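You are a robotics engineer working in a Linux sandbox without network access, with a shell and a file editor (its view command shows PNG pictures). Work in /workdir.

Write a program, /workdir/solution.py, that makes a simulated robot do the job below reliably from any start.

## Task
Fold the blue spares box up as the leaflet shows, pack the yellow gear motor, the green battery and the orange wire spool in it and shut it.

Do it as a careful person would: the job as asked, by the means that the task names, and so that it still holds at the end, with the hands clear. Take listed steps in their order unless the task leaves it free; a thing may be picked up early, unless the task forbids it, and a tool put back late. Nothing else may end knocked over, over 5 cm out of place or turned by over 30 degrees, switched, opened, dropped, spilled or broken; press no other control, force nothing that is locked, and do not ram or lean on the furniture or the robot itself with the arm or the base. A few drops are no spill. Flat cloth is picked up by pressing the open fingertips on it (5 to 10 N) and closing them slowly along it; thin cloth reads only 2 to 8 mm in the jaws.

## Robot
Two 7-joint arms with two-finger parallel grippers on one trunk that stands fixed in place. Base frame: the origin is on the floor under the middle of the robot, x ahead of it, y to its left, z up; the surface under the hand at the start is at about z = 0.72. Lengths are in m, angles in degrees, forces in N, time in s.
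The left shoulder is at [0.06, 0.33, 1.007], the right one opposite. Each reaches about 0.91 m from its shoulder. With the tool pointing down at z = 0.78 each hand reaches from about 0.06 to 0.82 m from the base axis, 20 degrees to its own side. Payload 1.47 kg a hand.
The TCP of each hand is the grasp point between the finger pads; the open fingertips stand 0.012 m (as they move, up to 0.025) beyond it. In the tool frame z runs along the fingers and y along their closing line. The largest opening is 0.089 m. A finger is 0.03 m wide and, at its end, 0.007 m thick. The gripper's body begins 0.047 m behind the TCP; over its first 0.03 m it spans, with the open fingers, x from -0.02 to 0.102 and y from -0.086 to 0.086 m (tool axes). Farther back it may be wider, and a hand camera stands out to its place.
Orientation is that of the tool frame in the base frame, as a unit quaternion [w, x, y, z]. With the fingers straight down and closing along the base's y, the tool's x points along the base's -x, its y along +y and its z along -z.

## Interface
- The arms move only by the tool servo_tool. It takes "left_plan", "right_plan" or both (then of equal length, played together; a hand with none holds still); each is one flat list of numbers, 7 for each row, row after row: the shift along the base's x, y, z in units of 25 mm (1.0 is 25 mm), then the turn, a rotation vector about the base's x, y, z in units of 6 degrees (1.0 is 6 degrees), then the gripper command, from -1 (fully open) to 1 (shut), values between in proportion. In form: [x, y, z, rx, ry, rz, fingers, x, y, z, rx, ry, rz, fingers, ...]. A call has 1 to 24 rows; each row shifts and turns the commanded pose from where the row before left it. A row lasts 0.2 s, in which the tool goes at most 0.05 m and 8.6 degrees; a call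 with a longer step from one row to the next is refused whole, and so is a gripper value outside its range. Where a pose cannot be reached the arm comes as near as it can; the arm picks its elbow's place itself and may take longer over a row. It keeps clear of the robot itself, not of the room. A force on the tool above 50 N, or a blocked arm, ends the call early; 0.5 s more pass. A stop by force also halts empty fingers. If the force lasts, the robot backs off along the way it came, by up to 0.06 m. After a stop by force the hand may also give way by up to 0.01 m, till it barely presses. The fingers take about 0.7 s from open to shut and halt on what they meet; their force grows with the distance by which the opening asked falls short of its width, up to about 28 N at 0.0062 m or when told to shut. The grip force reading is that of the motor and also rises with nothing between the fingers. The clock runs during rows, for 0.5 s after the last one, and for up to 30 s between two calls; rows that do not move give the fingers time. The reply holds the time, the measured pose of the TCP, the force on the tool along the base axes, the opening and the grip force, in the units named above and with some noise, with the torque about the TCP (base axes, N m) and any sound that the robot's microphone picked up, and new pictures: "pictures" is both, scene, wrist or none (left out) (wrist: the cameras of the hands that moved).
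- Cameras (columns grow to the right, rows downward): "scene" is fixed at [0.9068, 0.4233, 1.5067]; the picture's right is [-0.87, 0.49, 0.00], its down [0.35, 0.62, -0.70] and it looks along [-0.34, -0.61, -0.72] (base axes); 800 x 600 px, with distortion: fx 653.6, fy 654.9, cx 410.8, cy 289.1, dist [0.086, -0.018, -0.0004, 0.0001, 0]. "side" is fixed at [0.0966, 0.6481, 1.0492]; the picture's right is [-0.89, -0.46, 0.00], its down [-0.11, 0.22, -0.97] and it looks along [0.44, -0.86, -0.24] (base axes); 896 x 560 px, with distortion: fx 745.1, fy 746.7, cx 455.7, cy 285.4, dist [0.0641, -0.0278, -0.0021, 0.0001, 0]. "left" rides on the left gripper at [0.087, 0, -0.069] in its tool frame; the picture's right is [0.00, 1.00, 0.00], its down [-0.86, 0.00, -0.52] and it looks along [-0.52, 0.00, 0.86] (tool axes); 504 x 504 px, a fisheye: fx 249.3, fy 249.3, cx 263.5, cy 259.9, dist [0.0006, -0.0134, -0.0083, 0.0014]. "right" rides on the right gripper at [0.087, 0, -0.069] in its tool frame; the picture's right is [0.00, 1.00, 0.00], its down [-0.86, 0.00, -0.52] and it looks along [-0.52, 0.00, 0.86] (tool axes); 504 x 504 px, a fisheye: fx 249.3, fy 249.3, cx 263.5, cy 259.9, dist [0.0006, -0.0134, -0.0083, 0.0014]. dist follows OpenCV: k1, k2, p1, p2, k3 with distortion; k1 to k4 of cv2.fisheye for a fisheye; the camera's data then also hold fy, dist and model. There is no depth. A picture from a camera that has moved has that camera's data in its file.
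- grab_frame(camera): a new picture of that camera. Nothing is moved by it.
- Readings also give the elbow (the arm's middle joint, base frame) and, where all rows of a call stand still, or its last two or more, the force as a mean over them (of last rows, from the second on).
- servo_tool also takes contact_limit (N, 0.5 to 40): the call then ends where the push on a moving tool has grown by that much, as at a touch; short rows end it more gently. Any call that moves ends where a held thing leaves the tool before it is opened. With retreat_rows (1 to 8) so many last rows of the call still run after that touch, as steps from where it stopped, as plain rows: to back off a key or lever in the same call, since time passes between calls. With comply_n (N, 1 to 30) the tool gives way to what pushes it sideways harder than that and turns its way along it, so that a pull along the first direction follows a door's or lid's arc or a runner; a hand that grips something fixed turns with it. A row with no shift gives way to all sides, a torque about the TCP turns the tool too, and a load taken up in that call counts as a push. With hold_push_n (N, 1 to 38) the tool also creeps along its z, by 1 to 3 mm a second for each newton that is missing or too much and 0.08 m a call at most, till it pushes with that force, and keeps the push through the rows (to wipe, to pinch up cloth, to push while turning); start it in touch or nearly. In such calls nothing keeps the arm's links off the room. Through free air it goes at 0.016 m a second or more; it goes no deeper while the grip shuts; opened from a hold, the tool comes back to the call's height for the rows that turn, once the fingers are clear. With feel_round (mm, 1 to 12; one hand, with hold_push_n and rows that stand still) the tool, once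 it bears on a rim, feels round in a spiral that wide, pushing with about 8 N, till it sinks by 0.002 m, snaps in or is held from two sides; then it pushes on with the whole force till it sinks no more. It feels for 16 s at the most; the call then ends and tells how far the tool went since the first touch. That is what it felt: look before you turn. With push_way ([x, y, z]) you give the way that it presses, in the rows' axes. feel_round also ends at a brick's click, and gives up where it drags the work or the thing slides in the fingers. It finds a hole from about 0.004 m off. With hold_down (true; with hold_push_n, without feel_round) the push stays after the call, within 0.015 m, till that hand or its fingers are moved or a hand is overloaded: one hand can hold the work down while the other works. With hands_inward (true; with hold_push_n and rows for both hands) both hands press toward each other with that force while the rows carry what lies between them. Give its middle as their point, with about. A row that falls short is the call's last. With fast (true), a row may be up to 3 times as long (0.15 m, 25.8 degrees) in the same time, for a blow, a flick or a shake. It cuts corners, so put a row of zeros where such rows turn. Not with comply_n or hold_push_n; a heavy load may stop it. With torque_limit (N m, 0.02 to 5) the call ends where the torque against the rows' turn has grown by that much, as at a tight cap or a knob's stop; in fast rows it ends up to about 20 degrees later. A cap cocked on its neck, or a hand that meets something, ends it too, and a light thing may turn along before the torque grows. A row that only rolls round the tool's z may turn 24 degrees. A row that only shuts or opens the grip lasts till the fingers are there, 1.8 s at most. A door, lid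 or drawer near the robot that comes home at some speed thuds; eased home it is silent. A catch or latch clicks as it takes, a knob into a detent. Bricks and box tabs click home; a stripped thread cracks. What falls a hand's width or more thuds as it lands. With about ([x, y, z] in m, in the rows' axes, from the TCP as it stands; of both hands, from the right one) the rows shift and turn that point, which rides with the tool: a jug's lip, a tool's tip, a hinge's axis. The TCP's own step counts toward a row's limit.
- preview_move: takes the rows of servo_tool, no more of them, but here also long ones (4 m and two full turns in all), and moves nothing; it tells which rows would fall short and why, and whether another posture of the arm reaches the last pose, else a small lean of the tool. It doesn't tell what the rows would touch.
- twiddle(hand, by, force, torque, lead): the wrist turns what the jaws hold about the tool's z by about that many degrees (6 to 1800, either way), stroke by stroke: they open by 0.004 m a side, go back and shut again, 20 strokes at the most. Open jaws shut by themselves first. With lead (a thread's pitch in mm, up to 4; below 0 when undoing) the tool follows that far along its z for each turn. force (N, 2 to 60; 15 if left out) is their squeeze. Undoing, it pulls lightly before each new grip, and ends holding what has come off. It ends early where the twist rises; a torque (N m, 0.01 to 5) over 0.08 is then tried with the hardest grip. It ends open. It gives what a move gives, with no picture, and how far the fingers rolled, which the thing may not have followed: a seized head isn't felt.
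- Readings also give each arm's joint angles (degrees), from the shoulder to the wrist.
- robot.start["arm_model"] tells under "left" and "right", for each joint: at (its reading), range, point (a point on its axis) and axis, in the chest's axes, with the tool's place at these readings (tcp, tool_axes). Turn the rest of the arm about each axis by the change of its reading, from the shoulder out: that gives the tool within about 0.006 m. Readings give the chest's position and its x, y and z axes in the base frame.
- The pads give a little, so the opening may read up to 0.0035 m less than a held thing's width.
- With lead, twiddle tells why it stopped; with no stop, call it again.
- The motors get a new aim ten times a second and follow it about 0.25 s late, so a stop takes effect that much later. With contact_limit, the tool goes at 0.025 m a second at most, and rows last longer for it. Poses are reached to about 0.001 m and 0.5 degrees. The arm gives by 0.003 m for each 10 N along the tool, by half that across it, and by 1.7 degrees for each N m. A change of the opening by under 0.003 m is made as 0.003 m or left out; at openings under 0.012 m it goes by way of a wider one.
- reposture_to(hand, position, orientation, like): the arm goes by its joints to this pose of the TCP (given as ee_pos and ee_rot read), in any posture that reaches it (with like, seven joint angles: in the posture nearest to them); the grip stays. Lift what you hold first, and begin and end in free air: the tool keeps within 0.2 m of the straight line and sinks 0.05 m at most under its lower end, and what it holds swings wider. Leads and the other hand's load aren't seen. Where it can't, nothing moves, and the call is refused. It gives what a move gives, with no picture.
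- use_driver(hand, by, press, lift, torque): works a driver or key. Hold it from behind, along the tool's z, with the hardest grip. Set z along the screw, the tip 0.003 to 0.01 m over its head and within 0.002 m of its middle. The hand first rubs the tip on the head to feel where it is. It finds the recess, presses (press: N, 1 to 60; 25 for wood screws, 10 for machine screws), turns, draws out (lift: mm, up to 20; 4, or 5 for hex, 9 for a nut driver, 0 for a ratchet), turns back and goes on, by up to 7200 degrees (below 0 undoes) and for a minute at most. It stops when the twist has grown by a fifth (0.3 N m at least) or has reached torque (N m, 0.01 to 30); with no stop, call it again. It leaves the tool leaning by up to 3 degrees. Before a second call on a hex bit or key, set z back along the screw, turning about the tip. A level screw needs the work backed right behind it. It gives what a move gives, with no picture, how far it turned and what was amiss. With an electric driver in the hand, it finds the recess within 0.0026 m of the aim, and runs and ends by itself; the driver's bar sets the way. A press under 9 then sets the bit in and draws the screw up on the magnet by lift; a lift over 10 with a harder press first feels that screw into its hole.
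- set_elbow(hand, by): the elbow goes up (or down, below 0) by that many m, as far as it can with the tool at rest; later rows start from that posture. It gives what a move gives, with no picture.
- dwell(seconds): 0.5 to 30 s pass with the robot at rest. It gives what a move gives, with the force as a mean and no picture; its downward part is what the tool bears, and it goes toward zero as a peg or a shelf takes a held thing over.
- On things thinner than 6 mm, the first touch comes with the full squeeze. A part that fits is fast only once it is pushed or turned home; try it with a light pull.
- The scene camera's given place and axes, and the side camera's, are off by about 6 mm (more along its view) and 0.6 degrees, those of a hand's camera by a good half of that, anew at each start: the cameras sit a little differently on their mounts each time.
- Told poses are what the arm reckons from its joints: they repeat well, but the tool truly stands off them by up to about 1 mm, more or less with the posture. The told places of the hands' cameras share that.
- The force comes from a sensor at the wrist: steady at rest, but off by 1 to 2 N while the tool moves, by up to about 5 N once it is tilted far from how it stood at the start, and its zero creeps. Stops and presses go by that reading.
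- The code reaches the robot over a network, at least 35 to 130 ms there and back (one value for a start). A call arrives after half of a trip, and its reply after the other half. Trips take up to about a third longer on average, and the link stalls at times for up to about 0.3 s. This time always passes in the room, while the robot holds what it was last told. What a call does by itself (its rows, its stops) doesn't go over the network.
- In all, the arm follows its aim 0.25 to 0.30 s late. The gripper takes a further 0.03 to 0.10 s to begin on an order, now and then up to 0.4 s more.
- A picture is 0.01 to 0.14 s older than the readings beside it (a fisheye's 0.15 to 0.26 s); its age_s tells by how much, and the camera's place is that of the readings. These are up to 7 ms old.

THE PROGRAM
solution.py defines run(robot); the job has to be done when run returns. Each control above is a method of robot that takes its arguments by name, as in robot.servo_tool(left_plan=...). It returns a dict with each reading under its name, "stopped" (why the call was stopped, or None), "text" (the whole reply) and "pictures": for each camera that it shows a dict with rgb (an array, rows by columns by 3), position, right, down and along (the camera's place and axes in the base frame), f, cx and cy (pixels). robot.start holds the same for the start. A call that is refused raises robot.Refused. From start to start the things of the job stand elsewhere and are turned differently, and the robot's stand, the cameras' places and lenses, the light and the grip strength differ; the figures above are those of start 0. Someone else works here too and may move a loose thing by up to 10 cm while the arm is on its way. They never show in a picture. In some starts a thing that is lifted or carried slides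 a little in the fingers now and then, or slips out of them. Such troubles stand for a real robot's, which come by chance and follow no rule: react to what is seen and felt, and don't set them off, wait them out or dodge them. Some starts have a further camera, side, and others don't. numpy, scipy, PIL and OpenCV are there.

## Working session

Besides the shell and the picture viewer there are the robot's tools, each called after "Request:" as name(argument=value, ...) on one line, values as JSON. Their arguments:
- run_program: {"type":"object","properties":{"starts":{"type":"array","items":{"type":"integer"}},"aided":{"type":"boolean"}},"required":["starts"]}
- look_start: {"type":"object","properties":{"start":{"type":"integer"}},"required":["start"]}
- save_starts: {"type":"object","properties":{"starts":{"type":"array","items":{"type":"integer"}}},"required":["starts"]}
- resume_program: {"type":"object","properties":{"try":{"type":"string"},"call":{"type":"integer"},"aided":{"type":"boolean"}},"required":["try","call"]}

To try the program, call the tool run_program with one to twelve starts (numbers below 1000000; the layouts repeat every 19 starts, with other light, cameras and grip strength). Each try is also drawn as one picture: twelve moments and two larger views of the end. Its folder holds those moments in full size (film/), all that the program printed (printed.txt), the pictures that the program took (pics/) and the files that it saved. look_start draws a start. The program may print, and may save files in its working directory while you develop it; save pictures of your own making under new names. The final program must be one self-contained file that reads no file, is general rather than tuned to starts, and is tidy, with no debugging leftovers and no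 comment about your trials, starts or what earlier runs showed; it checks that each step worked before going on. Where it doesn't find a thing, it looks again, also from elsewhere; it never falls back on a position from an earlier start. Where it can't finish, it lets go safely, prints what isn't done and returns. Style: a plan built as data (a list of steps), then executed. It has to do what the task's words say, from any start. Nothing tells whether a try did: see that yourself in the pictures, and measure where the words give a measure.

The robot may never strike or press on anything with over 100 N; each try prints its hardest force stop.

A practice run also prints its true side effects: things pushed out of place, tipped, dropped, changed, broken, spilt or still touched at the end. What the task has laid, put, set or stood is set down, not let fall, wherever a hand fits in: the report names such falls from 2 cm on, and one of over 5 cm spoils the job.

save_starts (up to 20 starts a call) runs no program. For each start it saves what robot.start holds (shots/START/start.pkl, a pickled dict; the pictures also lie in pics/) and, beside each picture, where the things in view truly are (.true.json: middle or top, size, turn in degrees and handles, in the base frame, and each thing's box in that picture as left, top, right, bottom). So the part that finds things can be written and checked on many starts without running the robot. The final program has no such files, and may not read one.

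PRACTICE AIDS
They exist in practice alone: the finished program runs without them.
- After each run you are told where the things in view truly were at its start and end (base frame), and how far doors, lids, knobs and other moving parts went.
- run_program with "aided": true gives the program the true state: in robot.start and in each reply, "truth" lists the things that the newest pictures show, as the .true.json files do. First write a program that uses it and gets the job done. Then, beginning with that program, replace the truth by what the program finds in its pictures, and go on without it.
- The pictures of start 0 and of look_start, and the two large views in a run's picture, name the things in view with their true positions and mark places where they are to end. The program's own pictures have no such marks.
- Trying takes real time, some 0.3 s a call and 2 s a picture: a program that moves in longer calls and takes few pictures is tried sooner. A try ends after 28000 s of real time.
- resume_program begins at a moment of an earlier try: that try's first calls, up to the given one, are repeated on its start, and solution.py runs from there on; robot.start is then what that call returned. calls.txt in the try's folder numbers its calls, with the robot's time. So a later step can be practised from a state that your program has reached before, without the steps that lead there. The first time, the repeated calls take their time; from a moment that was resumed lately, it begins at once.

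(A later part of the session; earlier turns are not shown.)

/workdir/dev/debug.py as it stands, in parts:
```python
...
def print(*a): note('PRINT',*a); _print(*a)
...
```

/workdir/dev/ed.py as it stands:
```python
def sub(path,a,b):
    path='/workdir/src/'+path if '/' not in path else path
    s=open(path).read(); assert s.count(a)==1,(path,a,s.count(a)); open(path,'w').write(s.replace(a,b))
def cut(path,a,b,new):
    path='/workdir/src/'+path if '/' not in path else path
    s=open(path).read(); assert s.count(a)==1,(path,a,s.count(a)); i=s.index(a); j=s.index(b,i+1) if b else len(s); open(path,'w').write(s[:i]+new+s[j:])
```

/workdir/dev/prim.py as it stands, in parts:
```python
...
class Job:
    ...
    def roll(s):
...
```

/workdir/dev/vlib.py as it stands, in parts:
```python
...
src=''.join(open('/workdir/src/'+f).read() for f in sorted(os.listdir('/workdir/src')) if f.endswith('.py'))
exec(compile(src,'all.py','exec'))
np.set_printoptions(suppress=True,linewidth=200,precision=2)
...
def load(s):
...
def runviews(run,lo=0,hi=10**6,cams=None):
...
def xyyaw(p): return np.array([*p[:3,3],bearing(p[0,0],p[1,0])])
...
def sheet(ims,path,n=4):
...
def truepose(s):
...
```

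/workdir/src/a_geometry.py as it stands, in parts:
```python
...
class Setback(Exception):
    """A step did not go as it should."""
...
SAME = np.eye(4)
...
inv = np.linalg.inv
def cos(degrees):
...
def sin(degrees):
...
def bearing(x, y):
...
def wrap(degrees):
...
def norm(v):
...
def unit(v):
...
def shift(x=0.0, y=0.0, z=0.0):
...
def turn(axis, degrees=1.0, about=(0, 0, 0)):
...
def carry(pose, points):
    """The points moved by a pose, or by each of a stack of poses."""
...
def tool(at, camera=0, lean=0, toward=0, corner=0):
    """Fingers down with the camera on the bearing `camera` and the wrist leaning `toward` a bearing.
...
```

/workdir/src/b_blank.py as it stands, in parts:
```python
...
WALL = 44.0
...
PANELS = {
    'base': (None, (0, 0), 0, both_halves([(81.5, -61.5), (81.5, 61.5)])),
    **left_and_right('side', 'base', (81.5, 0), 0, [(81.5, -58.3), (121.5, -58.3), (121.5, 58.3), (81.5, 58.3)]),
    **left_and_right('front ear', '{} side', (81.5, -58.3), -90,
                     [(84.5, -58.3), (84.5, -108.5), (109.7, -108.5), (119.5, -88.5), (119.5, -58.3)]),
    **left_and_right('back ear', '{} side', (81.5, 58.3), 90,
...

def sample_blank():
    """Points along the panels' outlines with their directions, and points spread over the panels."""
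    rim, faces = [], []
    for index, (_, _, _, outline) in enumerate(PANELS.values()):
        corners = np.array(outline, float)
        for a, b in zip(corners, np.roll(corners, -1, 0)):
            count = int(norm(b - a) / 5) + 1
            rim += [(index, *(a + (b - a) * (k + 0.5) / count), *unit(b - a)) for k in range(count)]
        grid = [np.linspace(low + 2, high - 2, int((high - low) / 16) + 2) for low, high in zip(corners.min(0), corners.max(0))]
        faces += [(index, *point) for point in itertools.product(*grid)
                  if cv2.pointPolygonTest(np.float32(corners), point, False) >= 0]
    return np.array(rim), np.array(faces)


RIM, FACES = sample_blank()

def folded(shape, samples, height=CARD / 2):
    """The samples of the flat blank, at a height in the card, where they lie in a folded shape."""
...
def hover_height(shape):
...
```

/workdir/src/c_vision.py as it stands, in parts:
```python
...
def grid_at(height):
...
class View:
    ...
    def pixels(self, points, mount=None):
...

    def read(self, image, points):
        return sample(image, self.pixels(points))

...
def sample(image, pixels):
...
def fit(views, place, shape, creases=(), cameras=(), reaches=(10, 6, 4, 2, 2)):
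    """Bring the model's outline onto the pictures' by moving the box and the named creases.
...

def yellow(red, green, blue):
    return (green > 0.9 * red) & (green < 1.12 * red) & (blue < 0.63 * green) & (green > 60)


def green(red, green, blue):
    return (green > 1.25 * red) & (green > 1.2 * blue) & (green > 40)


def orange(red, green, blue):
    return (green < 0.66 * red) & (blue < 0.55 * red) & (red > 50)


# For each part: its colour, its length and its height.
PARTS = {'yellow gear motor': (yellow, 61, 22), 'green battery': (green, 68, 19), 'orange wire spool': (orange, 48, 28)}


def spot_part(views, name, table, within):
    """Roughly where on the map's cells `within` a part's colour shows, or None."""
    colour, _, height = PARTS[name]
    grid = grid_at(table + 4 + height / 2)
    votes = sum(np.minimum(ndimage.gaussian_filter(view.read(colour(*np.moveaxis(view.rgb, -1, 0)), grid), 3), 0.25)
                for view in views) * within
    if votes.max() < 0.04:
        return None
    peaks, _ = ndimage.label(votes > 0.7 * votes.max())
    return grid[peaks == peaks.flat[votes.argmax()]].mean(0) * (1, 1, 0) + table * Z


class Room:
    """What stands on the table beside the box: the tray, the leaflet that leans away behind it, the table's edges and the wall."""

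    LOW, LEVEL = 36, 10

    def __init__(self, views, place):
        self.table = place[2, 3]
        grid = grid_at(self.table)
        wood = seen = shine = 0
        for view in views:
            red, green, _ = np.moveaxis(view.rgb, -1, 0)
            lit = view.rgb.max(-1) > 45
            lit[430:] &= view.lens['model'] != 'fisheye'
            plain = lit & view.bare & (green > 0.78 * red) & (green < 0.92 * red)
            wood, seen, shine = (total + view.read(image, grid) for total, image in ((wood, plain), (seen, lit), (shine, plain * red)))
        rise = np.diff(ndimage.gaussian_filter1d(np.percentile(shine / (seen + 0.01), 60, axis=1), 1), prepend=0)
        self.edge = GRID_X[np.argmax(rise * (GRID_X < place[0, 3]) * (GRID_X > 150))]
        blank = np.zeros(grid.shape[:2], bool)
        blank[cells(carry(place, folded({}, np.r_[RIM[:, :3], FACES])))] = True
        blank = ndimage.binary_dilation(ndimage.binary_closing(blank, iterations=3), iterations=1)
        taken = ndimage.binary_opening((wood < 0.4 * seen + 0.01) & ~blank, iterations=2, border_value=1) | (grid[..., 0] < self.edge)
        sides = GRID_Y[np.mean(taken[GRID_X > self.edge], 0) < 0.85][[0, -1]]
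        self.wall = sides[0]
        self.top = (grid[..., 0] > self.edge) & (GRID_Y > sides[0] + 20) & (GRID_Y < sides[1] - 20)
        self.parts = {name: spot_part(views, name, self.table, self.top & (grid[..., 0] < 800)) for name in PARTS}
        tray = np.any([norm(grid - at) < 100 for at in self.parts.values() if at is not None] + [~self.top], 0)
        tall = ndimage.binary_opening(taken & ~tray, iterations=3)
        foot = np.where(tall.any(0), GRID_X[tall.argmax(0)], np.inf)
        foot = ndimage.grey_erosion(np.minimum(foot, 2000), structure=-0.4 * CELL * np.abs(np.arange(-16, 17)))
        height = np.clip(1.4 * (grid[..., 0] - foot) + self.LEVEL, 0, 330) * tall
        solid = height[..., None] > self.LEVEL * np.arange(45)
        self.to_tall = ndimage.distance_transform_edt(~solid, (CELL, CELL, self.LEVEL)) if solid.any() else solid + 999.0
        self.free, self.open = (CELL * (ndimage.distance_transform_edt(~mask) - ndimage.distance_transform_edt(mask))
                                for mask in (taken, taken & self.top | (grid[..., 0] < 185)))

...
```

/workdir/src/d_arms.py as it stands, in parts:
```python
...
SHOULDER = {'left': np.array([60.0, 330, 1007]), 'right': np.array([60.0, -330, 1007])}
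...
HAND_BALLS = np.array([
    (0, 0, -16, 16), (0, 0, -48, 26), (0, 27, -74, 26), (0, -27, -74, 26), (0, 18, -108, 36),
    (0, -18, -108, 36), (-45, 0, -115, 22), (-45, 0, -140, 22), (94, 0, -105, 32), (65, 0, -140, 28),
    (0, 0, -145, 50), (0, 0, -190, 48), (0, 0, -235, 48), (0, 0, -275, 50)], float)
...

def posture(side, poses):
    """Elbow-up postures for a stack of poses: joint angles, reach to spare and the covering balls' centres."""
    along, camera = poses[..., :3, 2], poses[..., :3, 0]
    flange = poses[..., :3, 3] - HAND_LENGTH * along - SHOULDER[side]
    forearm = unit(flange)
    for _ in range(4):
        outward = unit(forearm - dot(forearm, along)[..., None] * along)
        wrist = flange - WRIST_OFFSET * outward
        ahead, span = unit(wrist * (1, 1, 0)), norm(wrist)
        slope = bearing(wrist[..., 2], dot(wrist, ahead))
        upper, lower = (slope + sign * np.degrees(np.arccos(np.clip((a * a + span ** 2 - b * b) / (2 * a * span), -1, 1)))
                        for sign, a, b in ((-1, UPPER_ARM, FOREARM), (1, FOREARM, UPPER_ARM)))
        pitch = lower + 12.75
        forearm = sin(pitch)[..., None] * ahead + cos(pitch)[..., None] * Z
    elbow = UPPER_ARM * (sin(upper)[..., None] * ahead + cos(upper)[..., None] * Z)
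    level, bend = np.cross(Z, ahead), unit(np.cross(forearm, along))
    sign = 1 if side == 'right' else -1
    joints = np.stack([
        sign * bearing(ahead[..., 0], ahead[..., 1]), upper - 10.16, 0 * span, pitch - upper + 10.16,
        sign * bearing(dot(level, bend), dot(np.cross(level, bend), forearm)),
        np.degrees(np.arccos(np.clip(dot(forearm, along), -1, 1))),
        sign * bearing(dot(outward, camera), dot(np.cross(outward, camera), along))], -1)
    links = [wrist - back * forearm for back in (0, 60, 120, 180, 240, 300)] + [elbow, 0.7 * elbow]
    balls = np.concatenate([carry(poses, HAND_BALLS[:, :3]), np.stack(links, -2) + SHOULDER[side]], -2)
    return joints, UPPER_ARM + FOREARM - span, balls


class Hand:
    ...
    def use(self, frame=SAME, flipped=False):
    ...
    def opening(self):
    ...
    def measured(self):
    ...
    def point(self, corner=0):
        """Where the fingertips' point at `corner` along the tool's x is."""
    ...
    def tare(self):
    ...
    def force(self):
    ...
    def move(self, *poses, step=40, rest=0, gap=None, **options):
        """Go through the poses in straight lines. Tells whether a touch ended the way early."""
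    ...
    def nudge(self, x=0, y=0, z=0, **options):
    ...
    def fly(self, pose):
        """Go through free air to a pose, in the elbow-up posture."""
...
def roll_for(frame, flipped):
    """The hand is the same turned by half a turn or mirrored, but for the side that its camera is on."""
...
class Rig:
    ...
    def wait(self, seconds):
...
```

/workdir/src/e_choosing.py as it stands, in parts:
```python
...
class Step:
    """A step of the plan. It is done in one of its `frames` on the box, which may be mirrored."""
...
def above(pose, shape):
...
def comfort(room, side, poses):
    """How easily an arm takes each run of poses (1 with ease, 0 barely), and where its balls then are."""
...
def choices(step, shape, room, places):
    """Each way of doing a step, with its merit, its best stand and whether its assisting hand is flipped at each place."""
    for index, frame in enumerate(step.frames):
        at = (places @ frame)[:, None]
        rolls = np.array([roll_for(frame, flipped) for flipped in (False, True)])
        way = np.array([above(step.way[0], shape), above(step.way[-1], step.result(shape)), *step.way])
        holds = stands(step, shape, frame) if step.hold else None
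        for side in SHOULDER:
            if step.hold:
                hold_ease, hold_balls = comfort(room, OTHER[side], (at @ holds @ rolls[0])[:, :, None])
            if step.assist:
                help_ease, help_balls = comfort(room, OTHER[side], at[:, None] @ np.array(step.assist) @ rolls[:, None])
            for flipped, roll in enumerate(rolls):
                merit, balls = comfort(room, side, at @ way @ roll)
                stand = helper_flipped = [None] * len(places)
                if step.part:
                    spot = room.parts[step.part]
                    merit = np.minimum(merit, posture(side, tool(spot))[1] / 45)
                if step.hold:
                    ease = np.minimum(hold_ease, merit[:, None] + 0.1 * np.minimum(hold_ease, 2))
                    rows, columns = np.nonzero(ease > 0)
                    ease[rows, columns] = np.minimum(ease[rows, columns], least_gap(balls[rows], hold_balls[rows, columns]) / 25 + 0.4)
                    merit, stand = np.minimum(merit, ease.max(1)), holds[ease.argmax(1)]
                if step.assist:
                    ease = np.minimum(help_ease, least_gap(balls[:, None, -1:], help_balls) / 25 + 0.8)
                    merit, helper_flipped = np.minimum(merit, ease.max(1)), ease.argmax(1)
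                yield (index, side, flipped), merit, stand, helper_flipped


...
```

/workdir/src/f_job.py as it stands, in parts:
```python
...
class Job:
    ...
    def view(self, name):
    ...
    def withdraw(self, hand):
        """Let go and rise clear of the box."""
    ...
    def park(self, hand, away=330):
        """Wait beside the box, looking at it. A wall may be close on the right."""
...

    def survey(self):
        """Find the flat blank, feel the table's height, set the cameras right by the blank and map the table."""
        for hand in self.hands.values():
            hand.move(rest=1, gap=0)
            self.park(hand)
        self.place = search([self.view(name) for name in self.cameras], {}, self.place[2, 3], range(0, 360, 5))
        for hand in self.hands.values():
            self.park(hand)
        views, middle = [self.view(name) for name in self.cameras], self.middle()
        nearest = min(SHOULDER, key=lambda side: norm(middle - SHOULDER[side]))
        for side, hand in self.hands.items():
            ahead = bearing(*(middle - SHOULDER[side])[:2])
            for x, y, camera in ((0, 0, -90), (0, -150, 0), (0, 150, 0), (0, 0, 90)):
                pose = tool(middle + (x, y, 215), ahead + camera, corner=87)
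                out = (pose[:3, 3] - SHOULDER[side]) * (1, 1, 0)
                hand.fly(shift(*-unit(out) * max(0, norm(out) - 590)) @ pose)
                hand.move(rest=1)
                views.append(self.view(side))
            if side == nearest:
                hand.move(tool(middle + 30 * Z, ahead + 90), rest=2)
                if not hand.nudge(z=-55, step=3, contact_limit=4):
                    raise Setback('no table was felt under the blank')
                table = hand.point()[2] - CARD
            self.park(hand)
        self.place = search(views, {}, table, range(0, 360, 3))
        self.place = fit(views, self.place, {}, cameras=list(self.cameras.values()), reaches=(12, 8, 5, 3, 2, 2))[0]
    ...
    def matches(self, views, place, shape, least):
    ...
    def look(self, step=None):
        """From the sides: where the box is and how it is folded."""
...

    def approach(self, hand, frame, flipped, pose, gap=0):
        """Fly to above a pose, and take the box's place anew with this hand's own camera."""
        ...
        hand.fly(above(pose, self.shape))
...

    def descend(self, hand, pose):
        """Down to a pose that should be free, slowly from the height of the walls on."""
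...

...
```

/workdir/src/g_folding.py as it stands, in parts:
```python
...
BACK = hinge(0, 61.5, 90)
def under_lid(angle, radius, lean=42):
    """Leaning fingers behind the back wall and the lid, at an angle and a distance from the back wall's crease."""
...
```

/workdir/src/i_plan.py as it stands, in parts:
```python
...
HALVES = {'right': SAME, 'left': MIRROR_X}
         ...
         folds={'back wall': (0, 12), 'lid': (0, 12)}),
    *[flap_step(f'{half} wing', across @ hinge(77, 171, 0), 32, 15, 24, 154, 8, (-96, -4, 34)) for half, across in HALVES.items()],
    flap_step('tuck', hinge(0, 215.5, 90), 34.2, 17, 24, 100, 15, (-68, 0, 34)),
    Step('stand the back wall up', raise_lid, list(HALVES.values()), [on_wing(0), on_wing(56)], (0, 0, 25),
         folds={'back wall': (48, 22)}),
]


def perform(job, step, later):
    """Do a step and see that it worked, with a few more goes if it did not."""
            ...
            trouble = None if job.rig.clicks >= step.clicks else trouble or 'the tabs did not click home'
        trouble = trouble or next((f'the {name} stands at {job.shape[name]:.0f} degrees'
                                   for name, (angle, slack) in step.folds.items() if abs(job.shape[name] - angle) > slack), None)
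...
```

```bash
cd /workdir; cat runs/043_start11/printed.txt | cut -c1-170; echo; cat runs/044_start11/printed.txt | cut -c1-170; tail -12 runs/043_start11/solution.py; tail -3 runs/044_start11/calls.txt
```

```text
   !! stopped in row 5 (right hand): the force on the tool changed by as much as was asked; the commanded  604.5
   !! stopped in row 5 (left hand): the force on the tool changed by as much as was asked; the commanded p 616.2
   !! stopped in row 9 (left hand): the force on the tool changed by as much as was asked; the commanded p 642.2
regrip -1.4
 [  0.3 226.6  25.5] [-0.2  3.7  2.8] g0.0 21.9 
over 106.6 100.9 -0.2 0.2 96.1 97.6 102.5 73.0 86.8 [1. 0. 2.] lidpivot [  0. 103.   1.]
set -0.1 0.1 96.1 97.6 59.4 73.0 86.8 [-2. -5.  2.] lidpivot [-2. 98.  1.]
   !! stopped in row 5 (right hand): the force on the tool changed by as much as was asked; the commanded  678.6
hold [ 0.7 -0.1  9.6] [-0.5 -0.7 24.2] g0.0 22.5 
  ear 0.1 -0.0 96.2 97.6 59.4? 156.6 86.8 [1. 0. 1.] lidpivot [  0. 104.   1.]
ear 0.1 -0.0 96.2 97.6? 59.4 93.5 86.8 [1. 0. 1.] lidpivot [  0. 104.   1.]
 35.8 -0.6 90.4 97.6? 59.3 93.5 86.7 [2. 1. 1.] lidpivot [ 3. 95. 25.]
rel 27.2 -0.6 90.4 97.6? 59.3 93.5 86.7 [1. 0. 1.] lidpivot [ 2. 98. 20.]
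   !! stopped in row 7 (right hand): the force on the tool changed by as much as was asked; the commanded  746.0
hold [  0.  -70.9  37.5] [-1.3 -1.6  5.4] g0.0 21.6 
68 [-0.2 17.7 62.5] [0.7 0.8 1.2] g0.0 22.0 
 90.7 66.5 90.4 97.6 59.3 93.5 91.1 [1. 0. 1.] lidpivot [ 1. 61. 42.]
free 90.6 66.5 90.4 97.6 59.3 93.5 90.8 [1. 0. 1.] lidpivot [ 1. 61. 42.]
-71 [  0.2 -86.   56.8] [ 0.3 -0.2 -0.5] g0.0 22.7 
 90.6 66.5 90.4 97.6 59.3 93.5 90.4 [1. 0. 1.] lidpivot [ 1. 61. 42.]
-65 [  0.7 -80.3  49.9] [ 1.  -1.4 -0.4] g0.0 21.7 
 90.4 66.7 90.4 97.6 68.6 93.5 89.8 [1. 0. 1.] lidpivot [ 1. 61. 42.]
-58 [  0.8 -73.3  45.3] [ 1.2 -2.4 -0.4] g0.0 21.7 
 90.1 66.6 90.4 97.6 82.7 93.5 89.6 [1. 0. 1.] lidpivot [ 1. 61. 42.]
-51 [  0.6 -66.4  44.2] [ 1.3 -3.2 -0.5] g0.0 22.2 
 90.1 65.6 90.4 97.6 95.9 93.5 89.6 [1. 0. 1.] lidpivot [ 2. 62. 42.]
74 [ 1.3 17.1 60.7] [-1.1  3.3  4.5] g0.0 22.0 
 90.6 68.5 90.4 97.6 99.6 93.5 90.1 [2. 1. 1.] lidpivot [ 3. 62. 42.]
80 [ 1.6 16.3 59. ] [-1.1  3.3  6.7] g0.0 21.5 
 90.6 70.6 90.4 97.6 101.4 93.5 90.1 [ 3. -0.  1.] lidpivot [ 3. 61. 42.]
86 [ 1.5 15.4 57.3] [-2.5  4.5  9.7] g0.0 22.1 
 90.7 73.0 90.4 97.6 80.4 93.4 90.1 [ 3. -0.  1.] lidpivot [ 3. 61. 42.]
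90 [ 2.  15.1 57. ] [-4.2  5.9 13.5] g0.0 21.8 
 90.7 73.0 90.4 97.6 80.3 93.4 90.2 [ 3. -0.  1.] lidpivot [ 3. 61. 42.]
94 [ 2.4 14.7 56.8] [-6.8  7.2 19.2] g0.0 22.0 
 90.7 73.0 90.4 97.6 80.2 93.4 90.4 [ 3. -0.  1.] lidpivot [ 4. 60. 42.]
rel 85.2 65.2 90.4 97.5 59.8 93.3 89.1 [ 5. -2.  1.] lidpivot [ 4. 62. 42.]
rel 51.2 42.1 90.4 97.5? 59.7 93.3 87.2 [  4. -37.   1.] lidpivot [ 4. 50. 33.]
 51.2? 42.1 90.4 97.5 59.7 93.3 87.2 [  4. -37.   1.] lidpivot [ 4. 50. 33.]
 51.2? 42.1 90.4 97.5 59.7 93.3 87.2 [  4. -37.   1.] lidpivot [ 4. 50. 33.]

0 90.6 70.6 90.4 97.6 101.4 93.5 90.1 [0. 0. 1.] lidpivot [ 0. 61. 42.]
0 [-1.5 15.1 55.3] [-1.7  3.1  7.8] g0.0 21.7 
 90.6 77.3 90.4 97.6 98.9 93.4 90.0 [0. 0. 1.] lidpivot [ 0. 61. 42.]
1 [-1.2 14.7 53.4] [-2.5  3.8  8.9] g0.0 22.1 
 90.5 80.6 90.4 97.6 96.4 93.4 89.9 [0. 0. 1.] lidpivot [ 0. 61. 42.]
2 [-1.9 13.  48.1] [-0.2  1.   4.2] g0.0 22.0 
 90.1 91.1 90.4 97.6 89.1 93.4 89.6 [-1. -1.  1.] lidpivot [-1. 61. 42.]
3 [-1.9 12.5 46.3] [-1.5  2.2  7.7] g0.0 22.5 
 90.6 92.8 90.4 97.6 87.5 93.4 90.2 [-1. -1.  1.] lidpivot [-1. 60. 42.]
4 [-1.6 12.2 46.1] [-4.3  3.6 13.6] g0.0 21.7 
 90.7 92.7 90.4 97.6 87.5 93.4 90.3 [-1. -1.  1.] lidpivot [ 0. 60. 42.]
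5 [-1.2 11.9 46. ] [-4.7  3.7 17. ] g0.0 21.6 
 90.7 92.7 90.4 97.5 87.6 93.4 90.3 [-0. -2.  1.] lidpivot [ 1. 59. 42.]
6 [-0.7 11.4 45.9] [-6.8  5.5 22.3] g0.0 22.0 
 90.7 92.6 90.4 97.5 87.6 93.4 90.4 [ 1. -2.  1.] lidpivot [ 1. 59. 42.]
0 [ 1.  10.4 46.3] [-1.7  2.4 17. ] g0.0 22.3 
rel 90.7 92.7 90.4 97.5 87.6 93.4 90.3 [ 2. -4.  1.] lidpivot [ 2. 58. 42.]
1 [ 0.9 10.3 46.5] [ 1.   1.4 11.5] g0.0 22.3 
rel 90.6 92.8 90.4 97.5 87.5 93.4 90.3 [ 2. -4.  1.] lidpivot [ 2. 58. 42.]
2 [-0.2 10.3 46.5] [2.2 1.  6.8] g0.0 21.6 
rel 90.1 93.2 90.4 97.5 86.9 93.4 89.6 [ 1. -4.  1.] lidpivot [ 1. 58. 42.]
3 [-2.7  9.9 46.8] [0.6 0.1 2.9] g0.0 22.0 
rel 89.9 93.5 90.4 97.5 86.6 93.4 89.5 [-1. -4.  1.] lidpivot [-0. 58. 42.]
4 [-3.6 10.2 47.9] [ 0.1 -0.  -0.2] g0.0 22.6 
rel 89.2 94.1 90.4 97.5 85.8 93.4 89.5 [-2. -5.  1.] lidpivot [-1. 58. 42.]
rel 89.2 94.1 90.4 97.5 85.8 93.4 89.5? [-2. -5.  1.] lidpivot [-1. 58. 42.]
 89.2 94.1 90.4 97.5 85.8 93.4 89.5? [-2. -5.  1.] lidpivot [-1. 58. 42.]
 89.2 94.1 90.4 97.5 85.8 93.4 89.5? [-2. -5.  1.] lidpivot [-1. 58. 42.]
    s.b.take(s.r.dwell(seconds=6))
    s.up(h,0.03); s.look('rel'); s.up(h,0.12); s.look('rel'); off(s,g); s.b.take(s.r.dwell(seconds=20)); s.look('',('scene','side'))
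K=('back wall','lid','left lid wing','right lid wing','lid flap','left back ear','right back ear')
def run(robot):
    s=Job(robot); B=s.B; h='left'
    flap(s,'left',(0,216.6),(0,1),32.9,98,17,(0,148),B.O(0,(0,-1),35)); B=s.B
    RH=B.O(-90,(0,-1),30)
    s.turn('right',(None,RH,1.0)); s.turn(h,(None,B.O(90),1.0))
    s.hold('right',(0,0),RH,n=25); sayr(s,'hold')
    ear(s,h,-1,1,top=150,a0=45); s.look('ear'); s.up(h,0.05)
    pinchraise(s); off(s,'right',0.1); relook(s,'rel')
    shut2(s)
458 837.7 s dwell
459 837.9 s grab_frame
460 838.0 s grab_frame
```

```bash
cd /workdir; python3 - <<'E'
exec(open('/workdir/dev/vlib.py').read())
ims=[]
for run,s in (('048_start8',8),('048_start5',5),('045_start2',2),('045_start18',18)):
    V,cams=runviews(run,1,60 if '048' in run else 28); T=load(s)[1]
    fit(V,truepose(s),{},cameras=list(cams.values()),reaches=(12,8,5,3,2,2))
    n='yellow gear motor'; c=np.array(T[n]['centre'])*1000
    best=sorted([v for v in V if norm(v.pixels(c[None])[0]-252)<200],key=lambda v:norm((v.told[:3,3]-c)[:2]))[:1]
    g=np.stack(np.meshgrid(np.arange(-45,45,0.25),np.arange(-45,45,0.25),[8]),-1)[:,:,0]
    for v in best:
        im=np.uint8(np.clip(v.read(v.rgb,carry(shift(*c)@turn(Z,T[n]['yaw']),g)),0,255))
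        for k in range(-40,41,10): cv2.line(im,(0,180+4*k),(12,180+4*k),(255,0,0)); cv2.line(im,(180+4*k,0),(180+4*k,12),(255,0,0))
        ims.append(im); print(v.told[:3,3]-c)
sheet(ims,'/tmp/parts.png',4)
E
```

```text
[-117.9   48.9  293.5]
[ 42.5  86.  294.4]
[-228.5  -36.4  342.5]
[112.3 -24.7 342.4]
```

View /tmp/parts.png

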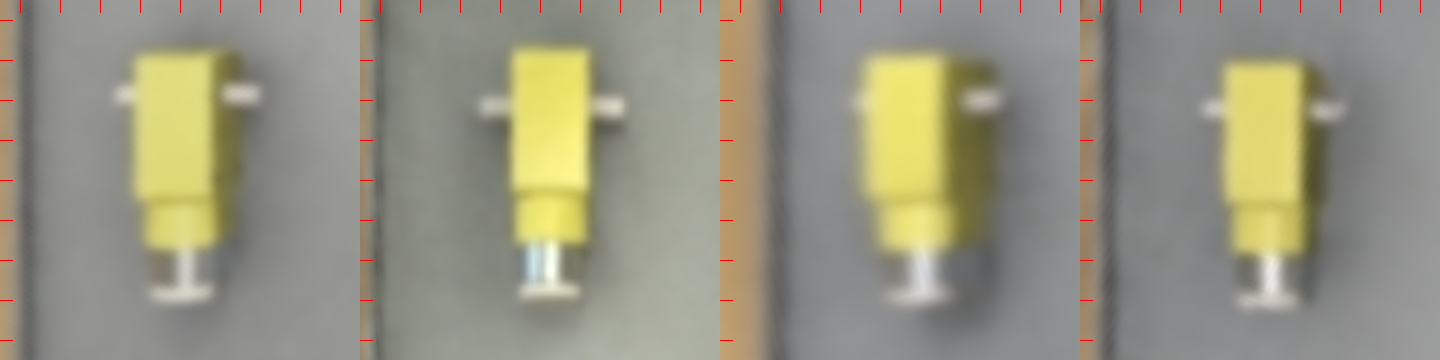

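```bash
cd /workdir; python3 - <<'E'
exec(open('/workdir/dev/ed.py').read())
cut('b_blank.py','def sample_blank','RIM, FACES','''def trace(outline):
    """Points along a polygon, each with the direction of its edge."""
    corners, points = np.array(outline, float), []
    for a, b in zip(corners, np.roll(corners, -1, 0)):
        count = int(norm(b - a) / 5) + 1
        points += [(*(a + (b - a) * (k + 0.5) / count), *unit(b - a)) for k in range(count)]
    return np.array(points)


def sample_blank():
    """Points along the panels' outlines and points spread over the panels, each after its panel's index."""
    rim, faces = [], []
    for index, (_, _, _, outline) in enumerate(PANELS.values()):
        corners = np.float32(outline)
        rim += [(index, *point) for point in trace(outline)]
        grid = [np.linspace(low + 2, high - 2, int((high - low) / 16) + 2) for low, high in zip(corners.min(0), corners.max(0))]
        faces += [(index, *point) for point in itertools.product(*grid)
                  if cv2.pointPolygonTest(corners, np.float32(point), False) >= 0]
    return np.array(rim), np.array(faces)


''')
cut('c_vision.py','def yellow(','class Room','''def yellow(red, green, blue):
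    return (green > 0.91 * red) & (green < 1.12 * red) & (blue < 0.76 * green) & (green > 50)


def green(red, green, blue):
    return (green > 1.2 * red) & (green > 1.15 * blue) & (green > 30)


def orange(red, green, blue):
    return (green < 0.66 * red) & (blue < 0.55 * red) & (red > 50)


def pale(red, green, blue):
    return 5 * np.log(blue)


def oblong(left, right, near, far):
    return trace([(left, near), (right, near), (right, far), (left, far)])


@dataclass
class Part:
    """A part lies with its length along y. Its marks are patches: how each looks, at which heights, and its outline."""
    colour: object
    length: float
    height: float
    marks: list
    grips: tuple = (0, 180)


PARTS = {
    'yellow gear motor': Part(yellow, 61, 22, [(yellow, (7, 25), oblong(-9.5, 9.5, -30.5, 17.5)),
                                               (pale, (15,), np.r_[oblong(11, 18, -23, -17), oblong(-18, -11, -23, -17)][::2])]),
    'green battery': Part(green, 68, 19, [(green, (5, 22), oblong(-18.5, 18.5, -34, 34))]),
    'orange wire spool': Part(orange, 48, 28, [(pale, (32,), trace([(24 * cos(a), 24 * sin(a)) for a in range(0, 360, 10)]))],
                              range(0, 360, 30)),
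}


def spot_part(views, part, table, within):
    """Roughly where on the map's cells `within` a part's colour shows, or None."""
    grid = grid_at(table + 4 + part.height / 2)
    votes = sum(np.minimum(ndimage.gaussian_filter(view.read(view.shows(part.colour), grid), 3), 0.25) for view in views) * within
    if votes.max() < 0.04:
        return None
    peaks, _ = ndimage.label(votes > 0.7 * votes.max())
    return grid[peaks == peaks.flat[votes.argmax()]].mean(0) * (1, 1, 0) + table * Z


def find_part(view, part, near):
    """The pose of a part that lies within 150 mm of a point of the table, or None."""
    grid = near + np.stack(np.broadcast_arrays(np.arange(400), np.arange(400)[:, None], 0), -1) - (200, 200, 0)
    patches = [(ndimage.gaussian_filter(np.min([view.read(view.shows(look), grid + height * Z) for height in heights], 0), 1.2),
                [rim[:, :2] + rim[:, :1:-1] * signs for signs in ((-2.5, 2.5), (2.5, -2.5))]) for look, heights, rim in part.marks]

    def best_spot(spots, degrees):
        spin = turn(Z, degrees)[:2, :2]
        steps = [np.subtract(*(sample(image, spots[:, None] + points @ spin.T) for points in pair)) for image, pair in patches]
        contrast = np.clip(np.hstack(steps), -1, 1).mean(1)
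        return contrast.max(), *spots[contrast.argmax()], degrees

    x, y, degrees = 200, 200, 0
    for shifts, turns in ((np.arange(-150, 151, 3), np.arange(0, 360, 7.5)), (np.arange(-4, 4.1, 0.5), np.arange(-8, 9))):
        spots = np.array(list(itertools.product(x + shifts, y + shifts)))
        contrast, x, y, degrees = max(best_spot(spots, angle) for angle in degrees + turns)
    return shift(*near + (x - 200, y - 200, 0)) @ turn(Z, degrees) if contrast > 0.55 else None


''')
sub('c_vision.py','''    def read(self, image, points):''','''    def shows(self, look):
        return look(*np.moveaxis(self.rgb, -1, 0))

    def read(self, image, points):''')
sub('c_vision.py','''{name: spot_part(views, name, self.table, self.top & (grid[..., 0] < 800)) for name in PARTS}''','''{name: spot_part(views, part, self.table, self.top & (grid[..., 0] < 800)) for name, part in PARTS.items()}''')
E
cat > dev/t11.py <<'E'
exec(open('/workdir/dev/vlib.py').read().replace("exec(compile(src","src=src.replace('    return shift(*near + (x - 200','    global CON; CON=contrast\\n    return shift(*near + (x - 200')\nexec(compile(src"))
for run,s in (('048_start8',8),('048_start5',5),('045_start2',2),('045_start18',18)):
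    V,cams=runviews(run,1,60 if '048' in run else 28); T=load(s)[1]
    q=fit(V,truepose(s),{},cameras=list(cams.values()),reaches=(12,8,5,3,2,2))[0]; R=Room(V,q)
    for n,part in PARTS.items():
        c=np.array(T[n]['centre'])*1000; c[2]=720
        print(s,n,'rough',R.parts[n]-c)
        for v in sorted([v for v in V if norm(v.pixels(c[None])[0]-252)<200 and v.name!='scene'],key=lambda v:norm((v.told[:3,3]-c)[:2]))[:2]:
            t=time.time(); p=find_part(v,part,c+(40,-60,0)); con=CON; t=time.time()-t
            find_part(v,part,c+(0,260,0))
            print('    ',np.int32(v.told[:3,3]-c),None if p is None else xyyaw(inv(shift(*c)@turn(Z,T[n]['yaw']))@p),'%.2f %.1fs else %.2f'%(con,t,CON))
E
python3 dev/t11.py
```

```text
8 yellow gear motor rough [0.36 7.32 0.  ]
     [-117   48  308] [-1.03 -0.43  0.   -0.  ] 0.82 0.7s else 0.13
     [ -26 -139  330] [-1.17 -2.42  0.   -0.  ] 0.67 0.7s else 0.13
8 green battery rough [0.05 2.08 0.  ]
     [-32  49 309] [ -1.     0.07   0.   -90.5 ] 0.90 0.7s else 0.00
     [-31  51 308] [ -0.03  -0.5    0.   -89.5 ] 0.90 0.8s else 0.00
8 orange wire spool rough [ 4.96 18.81  0.  ]
     [ 54  55 309] [ -0.93   1.07   0.   -93.5 ] 1.00 0.6s else 0.47
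     [ 55  57 308] [  1.79  -3.13   0.   -93.5 ] 1.00 0.6s else 0.63
5 yellow gear motor rough [  0.02 -14.22   0.  ]
     [ 42  86 309] [ 2.09 -2.62  0.    1.5 ] 0.82 0.6s else 0.13
     [ 43  88 308] [ 1.39 -1.75  0.    1.5 ] 0.75 0.6s else 0.14
5 green battery rough [ 0.29 -0.2   0.  ]
     [-41 105 309] [  2.13   1.99   0.   -89.  ] 0.86 0.6s else 0.00
     [-40 107 308] [  0.77   1.19   0.   -90.  ] 0.81 0.6s else 0.00
5 orange wire spool rough [-4.45 15.91  0.  ]
     [-125  125  308] [ 0.21 -0.98  0.   97.5 ] 1.00 0.5s else 0.48
     [-214  207  308] [ -7.79 -86.     0.    79.5 ] 0.72 0.5s else 0.55
2 yellow gear motor rough [-3.18  6.3   0.  ]
     [-228  -36  357] [ 1.96 -0.38  0.   -0.5 ] 0.69 0.6s else 0.10
     [-229  226  303] [2.55 0.01 0.   1.  ] 0.70 0.6s else 0.16
2 green battery rough [-2.93  1.6   0.  ]
     [-143  -22  357] [-0.79  1.17  0.   90.5 ] 0.61 0.7s else 0.00
     [-144  240  303] [ -0.5    2.64   0.   -88.  ] 0.60 0.8s else 0.00
2 orange wire spool rough [-3.  19.5  0. ]
     [-57  -5 357] [  -0.31    3.63    0.   -100.5 ] 1.00 0.6s else 0.35
     [-58 257 303] [   0.67    3.44    0.   -100.5 ] 1.00 0.6s else 0.41
18 yellow gear motor rough [ -4.17 -12.19   0.  ]
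     [112 -24 357] [0.74 0.84 0.   0.5 ] 0.84 0.6s else 0.12
     [ 40 115 303] [1.2  1.03 0.   0.5 ] 0.75 0.6s else 0.17
18 green battery rough [0.5  0.19 0.  ]
     [ 33   9 357] [-1.03  1.2   0.   90.5 ] 0.59 0.7s else 0.00
     [-38 149 303] [-1.49  1.02  0.   90.5 ] 0.73 0.7s else 0.00
18 orange wire spool rough [-1.   19.38  0.  ]
     [-47  42 357] [ 9.57 24.36  0.   88.5 ] 0.58 0.6s else 0.44
     [-119  182  303] [ -1.67  -1.21   0.   110.5 ] 1.00 0.6s else 0.60
```

```bash
cd /workdir; cat > src/h_packing.py <<'E'


# ---------------------------------------------------------------- packing and shutting

GRIP_HEIGHT = 4.5
SLOTS = {name: tool((x, 1.5, GRIP_HEIGHT - 1)) for name, x in zip(PARTS, (-49, 49, 0))}


def locate(job, hand, name):
    """Look down at where a part was last seen, then wherever its colour shows, then all over the table."""
    part, room = PARTS[name], job.room
    lookouts = [room.parts[name], job.place[:3, 3]] + [np.array([x, y, room.table]) for y in (-230, 0, 230)
                                                       for x in (room.edge + 120, room.edge + 330)]
    for count, lookout in enumerate(spot for spot in lookouts if spot is not None):
        view = job.look_down(hand, lookout, (0, 90, -90)[count % 3])
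        found = find_part(view, part, lookout)
        spot = found[:3, 3] if found is not None else spot_part([view, job.view('scene')], part, room.table, room.top)
        if spot is not None and (found is None or norm(spot - lookout) > 60):
            found = find_part(job.look_down(hand, spot, 90), part, spot)
        if found is not None:
            room.parts[name] = found[:3, 3]
            return found
    raise Setback(f'the {name} is nowhere to be seen')


def carrying_way(job, hand, grasps, slot):
    """One of the grasps, and the lowest way from there to above the slot that keeps clear of the lid."""
    lid = carry(job.place, folded(job.shape, np.r_[RIM[::2, :3], FACES]))
    lid = lid[lid[:, 2] > job.room.table + WALL + 5]
    detours = [[]] + [[point] for point in carry(job.place, np.array([(x, y, 0) for x in (-260, 0, 260) for y in (-150, 0)]))]
    options = []
    for grasp, height, detour in itertools.product(grasps, (WALL + 14, hover_height(job.shape)), detours):
        corners = np.array([grasp[:3, 3], *detour, slot[:3, 3]])
        lengths = np.r_[0, np.cumsum(norm(np.diff(corners, axis=0)) + 1)]
        spin = wrap(bearing(*slot[:2, 0]) - bearing(*grasp[:2, 0]))
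        way = [shift(*(np.interp(share * lengths[-1], lengths, axis) for axis in (corners - corners[0]).T[:2]), height)
               @ turn(Z, share * spin, corners[0]) @ grasp for share in np.linspace(0, 1, 14)]
        ease, balls = comfort(job.room, hand.side, np.array(way))
        gap = (norm(balls[:, :len(HAND_BALLS), None] - lid).min(-1, initial=999) - np.maximum(HAND_BALLS[:, 3], 45)).min()
        options.append((min(ease, gap / 15, 0.7) - height / 500 - lengths[-1] / 4000 - abs(spin) / 2000, grasp, way))
    return max(options, key=lambda option: option[0])[1:]


def lower(hand, pose, slack):
    """Set down what the hand holds. It may be borne up to `slack` above the pose."""
    if not hand.move(shift(z=-10) @ pose, step=3, contact_limit=3) or hand.point()[2] > pose[2, 3] + slack:
        raise Setback('the part does not come to rest where it should')


def pack(job, crew):
    hand, name = crew.worker, crew.step.part
    part, seat = PARTS[name], SLOTS[name] @ roll_for(SAME, crew.flipped)
    job.park(crew.helper, 900)
    found = locate(job, hand, name)
    grasp, way = carrying_way(job, hand, [found @ tool((0, 0, GRIP_HEIGHT), grip) for grip in part.grips], job.place @ seat)
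    hand.fly(shift(z=hover_height(job.shape)) @ grasp)
    for height in (80, 45):
        hand.move(shift(z=height) @ grasp, rest=2, gap=part.length + 15)
        again = find_part(job.view(hand.side), part, found[:3, 3])
        if again is None or norm(again[:3, 3] - found[:3, 3]) > 25:
            raise Setback(f'the {name} is not where it was')
        found = again
        grasp = min((found @ tool((0, 0, GRIP_HEIGHT), grip) for grip in part.grips), key=lambda pose: norm(pose[:3, 0] - grasp[:3, 0])) \
            if len(part.grips) == 2 else shift(*found[:3, 3] - grasp[:3, 3] + GRIP_HEIGHT * Z) @ grasp
    hand.move(shift(z=35) @ grasp, rest=1)
    if hand.move(grasp, step=4, contact_limit=4) and hand.point()[2] > grasp[2, 3] + 6:
        raise Setback(f'the fingers do not go round the {name}')
    hand.relief = part.length + 8, []
    hand.move(rest=5, gap=0)
    if not -7 < hand.opening() - part.length < 3:
        raise Setback(f'the fingers did not shut on the {name}')
    way[0] = shift(z=way[0][2, 3] - grasp[2, 3]) @ grasp
    try:
        hand.move(way[0], step=12)
        hand.move(*way[1:], step=25, rest=2)
        job.sight(hand)
        hand.move(shift(z=WALL + 10) @ job.place @ seat, step=25, rest=1)
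        lower(hand, job.place @ seat, 8)
    except Setback:
        job.rig.wait(1)
        if hand.opening() > part.length / 2:
            hand.nudge(z=way[0][2, 3] - hand.point()[2], step=12)
            nearest = np.argmin([norm(pose[:3, 3] - hand.point()) for pose in way])
            hand.move(*way[nearest::-1], step=25, rest=1)
            lower(hand, grasp, 30)
        else:
            job.room.parts[name] = hand.point() * (1, 1, 0) + job.room.table * Z
        raise
    job.room.parts[name] = (job.place @ seat)[:3, 3] * (1, 1, 0) + job.room.table * Z


def lies_inside(job, name):
    """Whether a part lies in the box near its slot, clear of where the lid's flaps come down."""
    part, hand = PARTS[name], job.hands[nearest_side(job.place[:3, 3])]
    for camera in (0, 90):
        found = find_part(job.look_down(hand, job.place[:3, 3], camera), part, job.place[:3, 3])
        if found is not None:
            ends = carry(inv(job.place) @ found, part.length / 2 * np.array([-Y, Y]))
            middle = ends.mean(0)
            return abs(middle[0] - SLOTS[name][0, 3]) < 7 and abs(middle[1] - 3) < 12 and (len(part.grips) > 2 or abs(ends[0, 0] - middle[0]) < 8)
    return False


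def before_tuck(y, up, lean=6):
    """The guiding fingers in front of the box, with their near corner at a place of the box's y."""
    return tool((y - 61.5, -22, up), 180, lean, 180, -15)


def over_lid(angle):
    """The fingers on the lid, with the back wall upright and the lid folded to an angle."""
    lean = 35 - 0.27 * angle
    spot = turn(Y, -angle, (0, 0, 42.5)) @ (1.5 + max(0, -30 * cos(angle + lean)), 22, 42.5 + 63, 1)
    return tool(spot[:3], 0, lean, 0, -15)


SWING = [shift(y=22) @ under_lid(*spot, 35) for spot in zip([10, *np.linspace(15, 90, 10)], [175, *np.linspace(127, 105, 10)])] \
    + [over_lid(angle) for angle in range(4, 69, 8)]


def shut(job, crew):
    """Swing the lid over against a backstop, stroke the tuck in behind the front wall, and press the lid home."""
    hand, guide = crew.worker, crew.helper
    job.approach(guide, crew.frame, crew.helper_flipped, before_tuck(-58, 55, 30))
    job.descend(guide, before_tuck(-58, 56, 30))
    if not guide.move(before_tuck(-58, 38, 30), step=2, contact_limit=4):
        raise Setback('the front wall was not felt')
    guide.nudge(z=-3, rest=1)
    guide.held_at, guide.relief = guide.measured(), (0, [guide.frame @ before_tuck(-100, 62, 30) @ guide.roll])
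    job.approach(hand, crew.frame, crew.flipped, SWING[0])
    job.descend(hand, SWING[0])
    hand.move(*SWING[1:11], step=12)
    hand.relief = 0, [hand.frame @ pose @ hand.roll for pose in [*SWING[-1:4:-1], SWING[0]]]
    for poses in (SWING[11:16], SWING[16:]):
        if hand.move(*poses, step=4, contact_limit=9):
            raise Setback('the wings do not go in')
    guide.move(before_tuck(-66, 52, 30), before_tuck(-80, 58))
    guide.move(*[before_tuck(*spot) for spot in ((-71, 58), (-65, 51), (-58, 47), (-51, 46.5))], step=3, rest=2)
    hand.move(over_lid(74), over_lid(80), step=3, rest=2)
    for _ in range(8):
        if hand.point(-15)[2] < over_lid(79)[2, 3] + 15 * sin(14) or hand.force()[2] > 9:
            break
        hand.nudge(-0.4, 0, -2, rest=2)
    guide.nudge(-12, 0, 2, rest=1)
    for _ in range(10):
        if hand.force()[2] > 16:
            break
        hand.nudge(-0.4, 0, -3, rest=2)
    if hand.point(15)[2] > WALL + 3:
        raise Setback('the tuck does not go in')
    job.rig.wait(6)
    hand.relief = 0, [shift(z=up) @ hand.aim for up in range(2, 22, 2)]
    for side in (hand, guide):
        job.withdraw(side)
    job.rig.wait(10)
E
python3 - <<'E'
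exec(open('/workdir/dev/ed.py').read())
sub('c_vision.py','return 5 * np.log(blue)','return 8 * np.log(blue)')
sub('c_vision.py','''    marks: list
''','''    marks: list
    contrast: float = 0.4
''')
sub('c_vision.py','''                              range(0, 360, 30)),''','''                              0.85, range(0, 360, 30)),''')
sub('c_vision.py','if contrast > 0.55 else','if contrast > part.contrast else')
sub('d_arms.py','''def posture(''','''def nearest_side(point):
    return min(SHOULDER, key=lambda side: norm(point - SHOULDER[side]))


def posture(''')
cut('f_job.py','''        nearest = min(SHOULDER''','''                if not hand.nudge(z=-55''','''        for side, hand in self.hands.items():
            views += [self.look_down(hand, middle + y * Y, camera) for y, camera in ((0, -90), (-150, 0), (150, 0), (0, 90))]
            if side == nearest_side(middle):
                hand.move(tool(middle + 30 * Z, bearing(*hand.aim[:2, 0])), rest=2)
''')
sub('f_job.py','''    def survey(self):''','''    def look_down(self, hand, spot, camera):
        """A picture from above a point of the table, with the hand's camera turned by so much from straight ahead."""
        shoulder = SHOULDER[hand.side]
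        pose = tool(spot + max(215, hover_height(self.shape)) * Z, bearing(*(spot - shoulder)[:2]) + camera, corner=87)
        out = (pose[:3, 3] - shoulder) * (1, 1, 0)
        hand.use()
        hand.fly(shift(*-unit(out) * max(0, norm(out) - 590)) @ pose)
        hand.move(rest=1)
        return self.view(hand.side)

    def survey(self):''')
cut('f_job.py','    def approach(','    def descend','''    def sight(self, hand):
        """Take the box's place anew with a hand's own camera."""
        views = [self.view(hand.side)]
        place, shape = fit(views, self.place, self.shape, list(self.shape), reaches=(10, 6, 4, 2))
        if not self.matches(views, place, shape, 30):
            raise Setback('the box is not where it was')
        self.place = place

    def approach(self, hand, frame, flipped, pose, gap=0):
        """Fly to above a pose in a frame on the box."""
        hand.use(self.place @ frame, flipped)
        hand.fly(above(pose, self.shape))
        hand.move(rest=2, gap=gap)
        hand.tare()
        self.sight(hand)
        hand.use(self.place @ frame, flipped)

''')
sub('e_choosing.py','''                if step.part:
''','''                if room.parts.get(step.part) is not None:
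''')
sub('i_plan.py','''         folds={'back wall': (48, 22)}),
''','''         folds={'back wall': (48, 22)}),
    *[Step(f'pack the {name}', pack, [SAME], [slot], part=name) for name, slot in SLOTS.items()],
    Step('shut the lid', shut, [across @ BACK for across in HALVES.values()], [SWING[0], SWING[10], over_lid(80)],
         assist=[before_tuck(-58, 44, 30), before_tuck(-51, 46.5)], folds={'back wall': (90, 12), 'lid': (90, 12), 'tuck': (88, 180)}),
''')
sub('i_plan.py','32, 15, 24, 154, 8,','32, 15, 24, 156, 9,')
sub('i_plan.py','''        trouble = trouble or next(''','''        if step.part:
            trouble = None if lies_inside(job, step.part) else trouble or f'the {step.part} does not lie in its place'
            job.packed += [step.part] * (not trouble)
        trouble = trouble or next(''')
E
python3 dev/t8.py; python3 dev/t11.py | grep -A2 spool
```

```text
2 [482.39 106.62 720.    53.64] first [ 0.99 -0.12] here [-0.13  1.    0.56  0.41  0.83  1.    1.    0.13 -1.    0.39  0.42 -1.   -1.    0.16  1.    1.    1.   -0.63] 0.4
8 orange wire spool rough [ 4.96 18.81  0.  ]
     [ 54  55 309] [ -0.86   2.06   0.   -96.5 ] 1.00 0.6s else 0.50
     [ 55  57 308] [  1.1    1.43   0.   -93.5 ] 1.00 0.6s else 0.65
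--
5 orange wire spool rough [-4.45 15.91  0.  ]
     [-125  125  308] [  1.78  -1.16   0.   102.5 ] 1.00 0.6s else 0.55
     [-214  207  308] None 0.75 0.6s else 0.63
--
2 orange wire spool rough [-3.  19.5  0. ]
     [-57  -5 357] [  -0.12    4.61    0.   -111.  ] 1.00 0.7s else 0.50
     [-58 257 303] [   0.37    4.51    0.   -100.5 ] 1.00 0.6s else 0.53
--
18 orange wire spool rough [-1.   19.38  0.  ]
     [-47  42 357] None 0.66 0.7s else 0.56
     [-119  182  303] [ -0.37  -1.77   0.   112.5 ] 1.00 0.7s else 0.64Traceback (most recent call last):
  File "/workdir/dev/t8.py", line 11, in <module>
    plan=plan_slide(steps,shape,R,q,[SIDE_STEPS[k].frames[0]@SIDE_GRIP])
  File "all.py", line 729, in plan_slide
  File "all.py", line 692, in merits
  File "all.py", line 681, in choices
    return umr_maximum(a, axis, None, out, keepdims, initial, where)
ValueError: zero-size array to reduction operation maximum which has no identity
```

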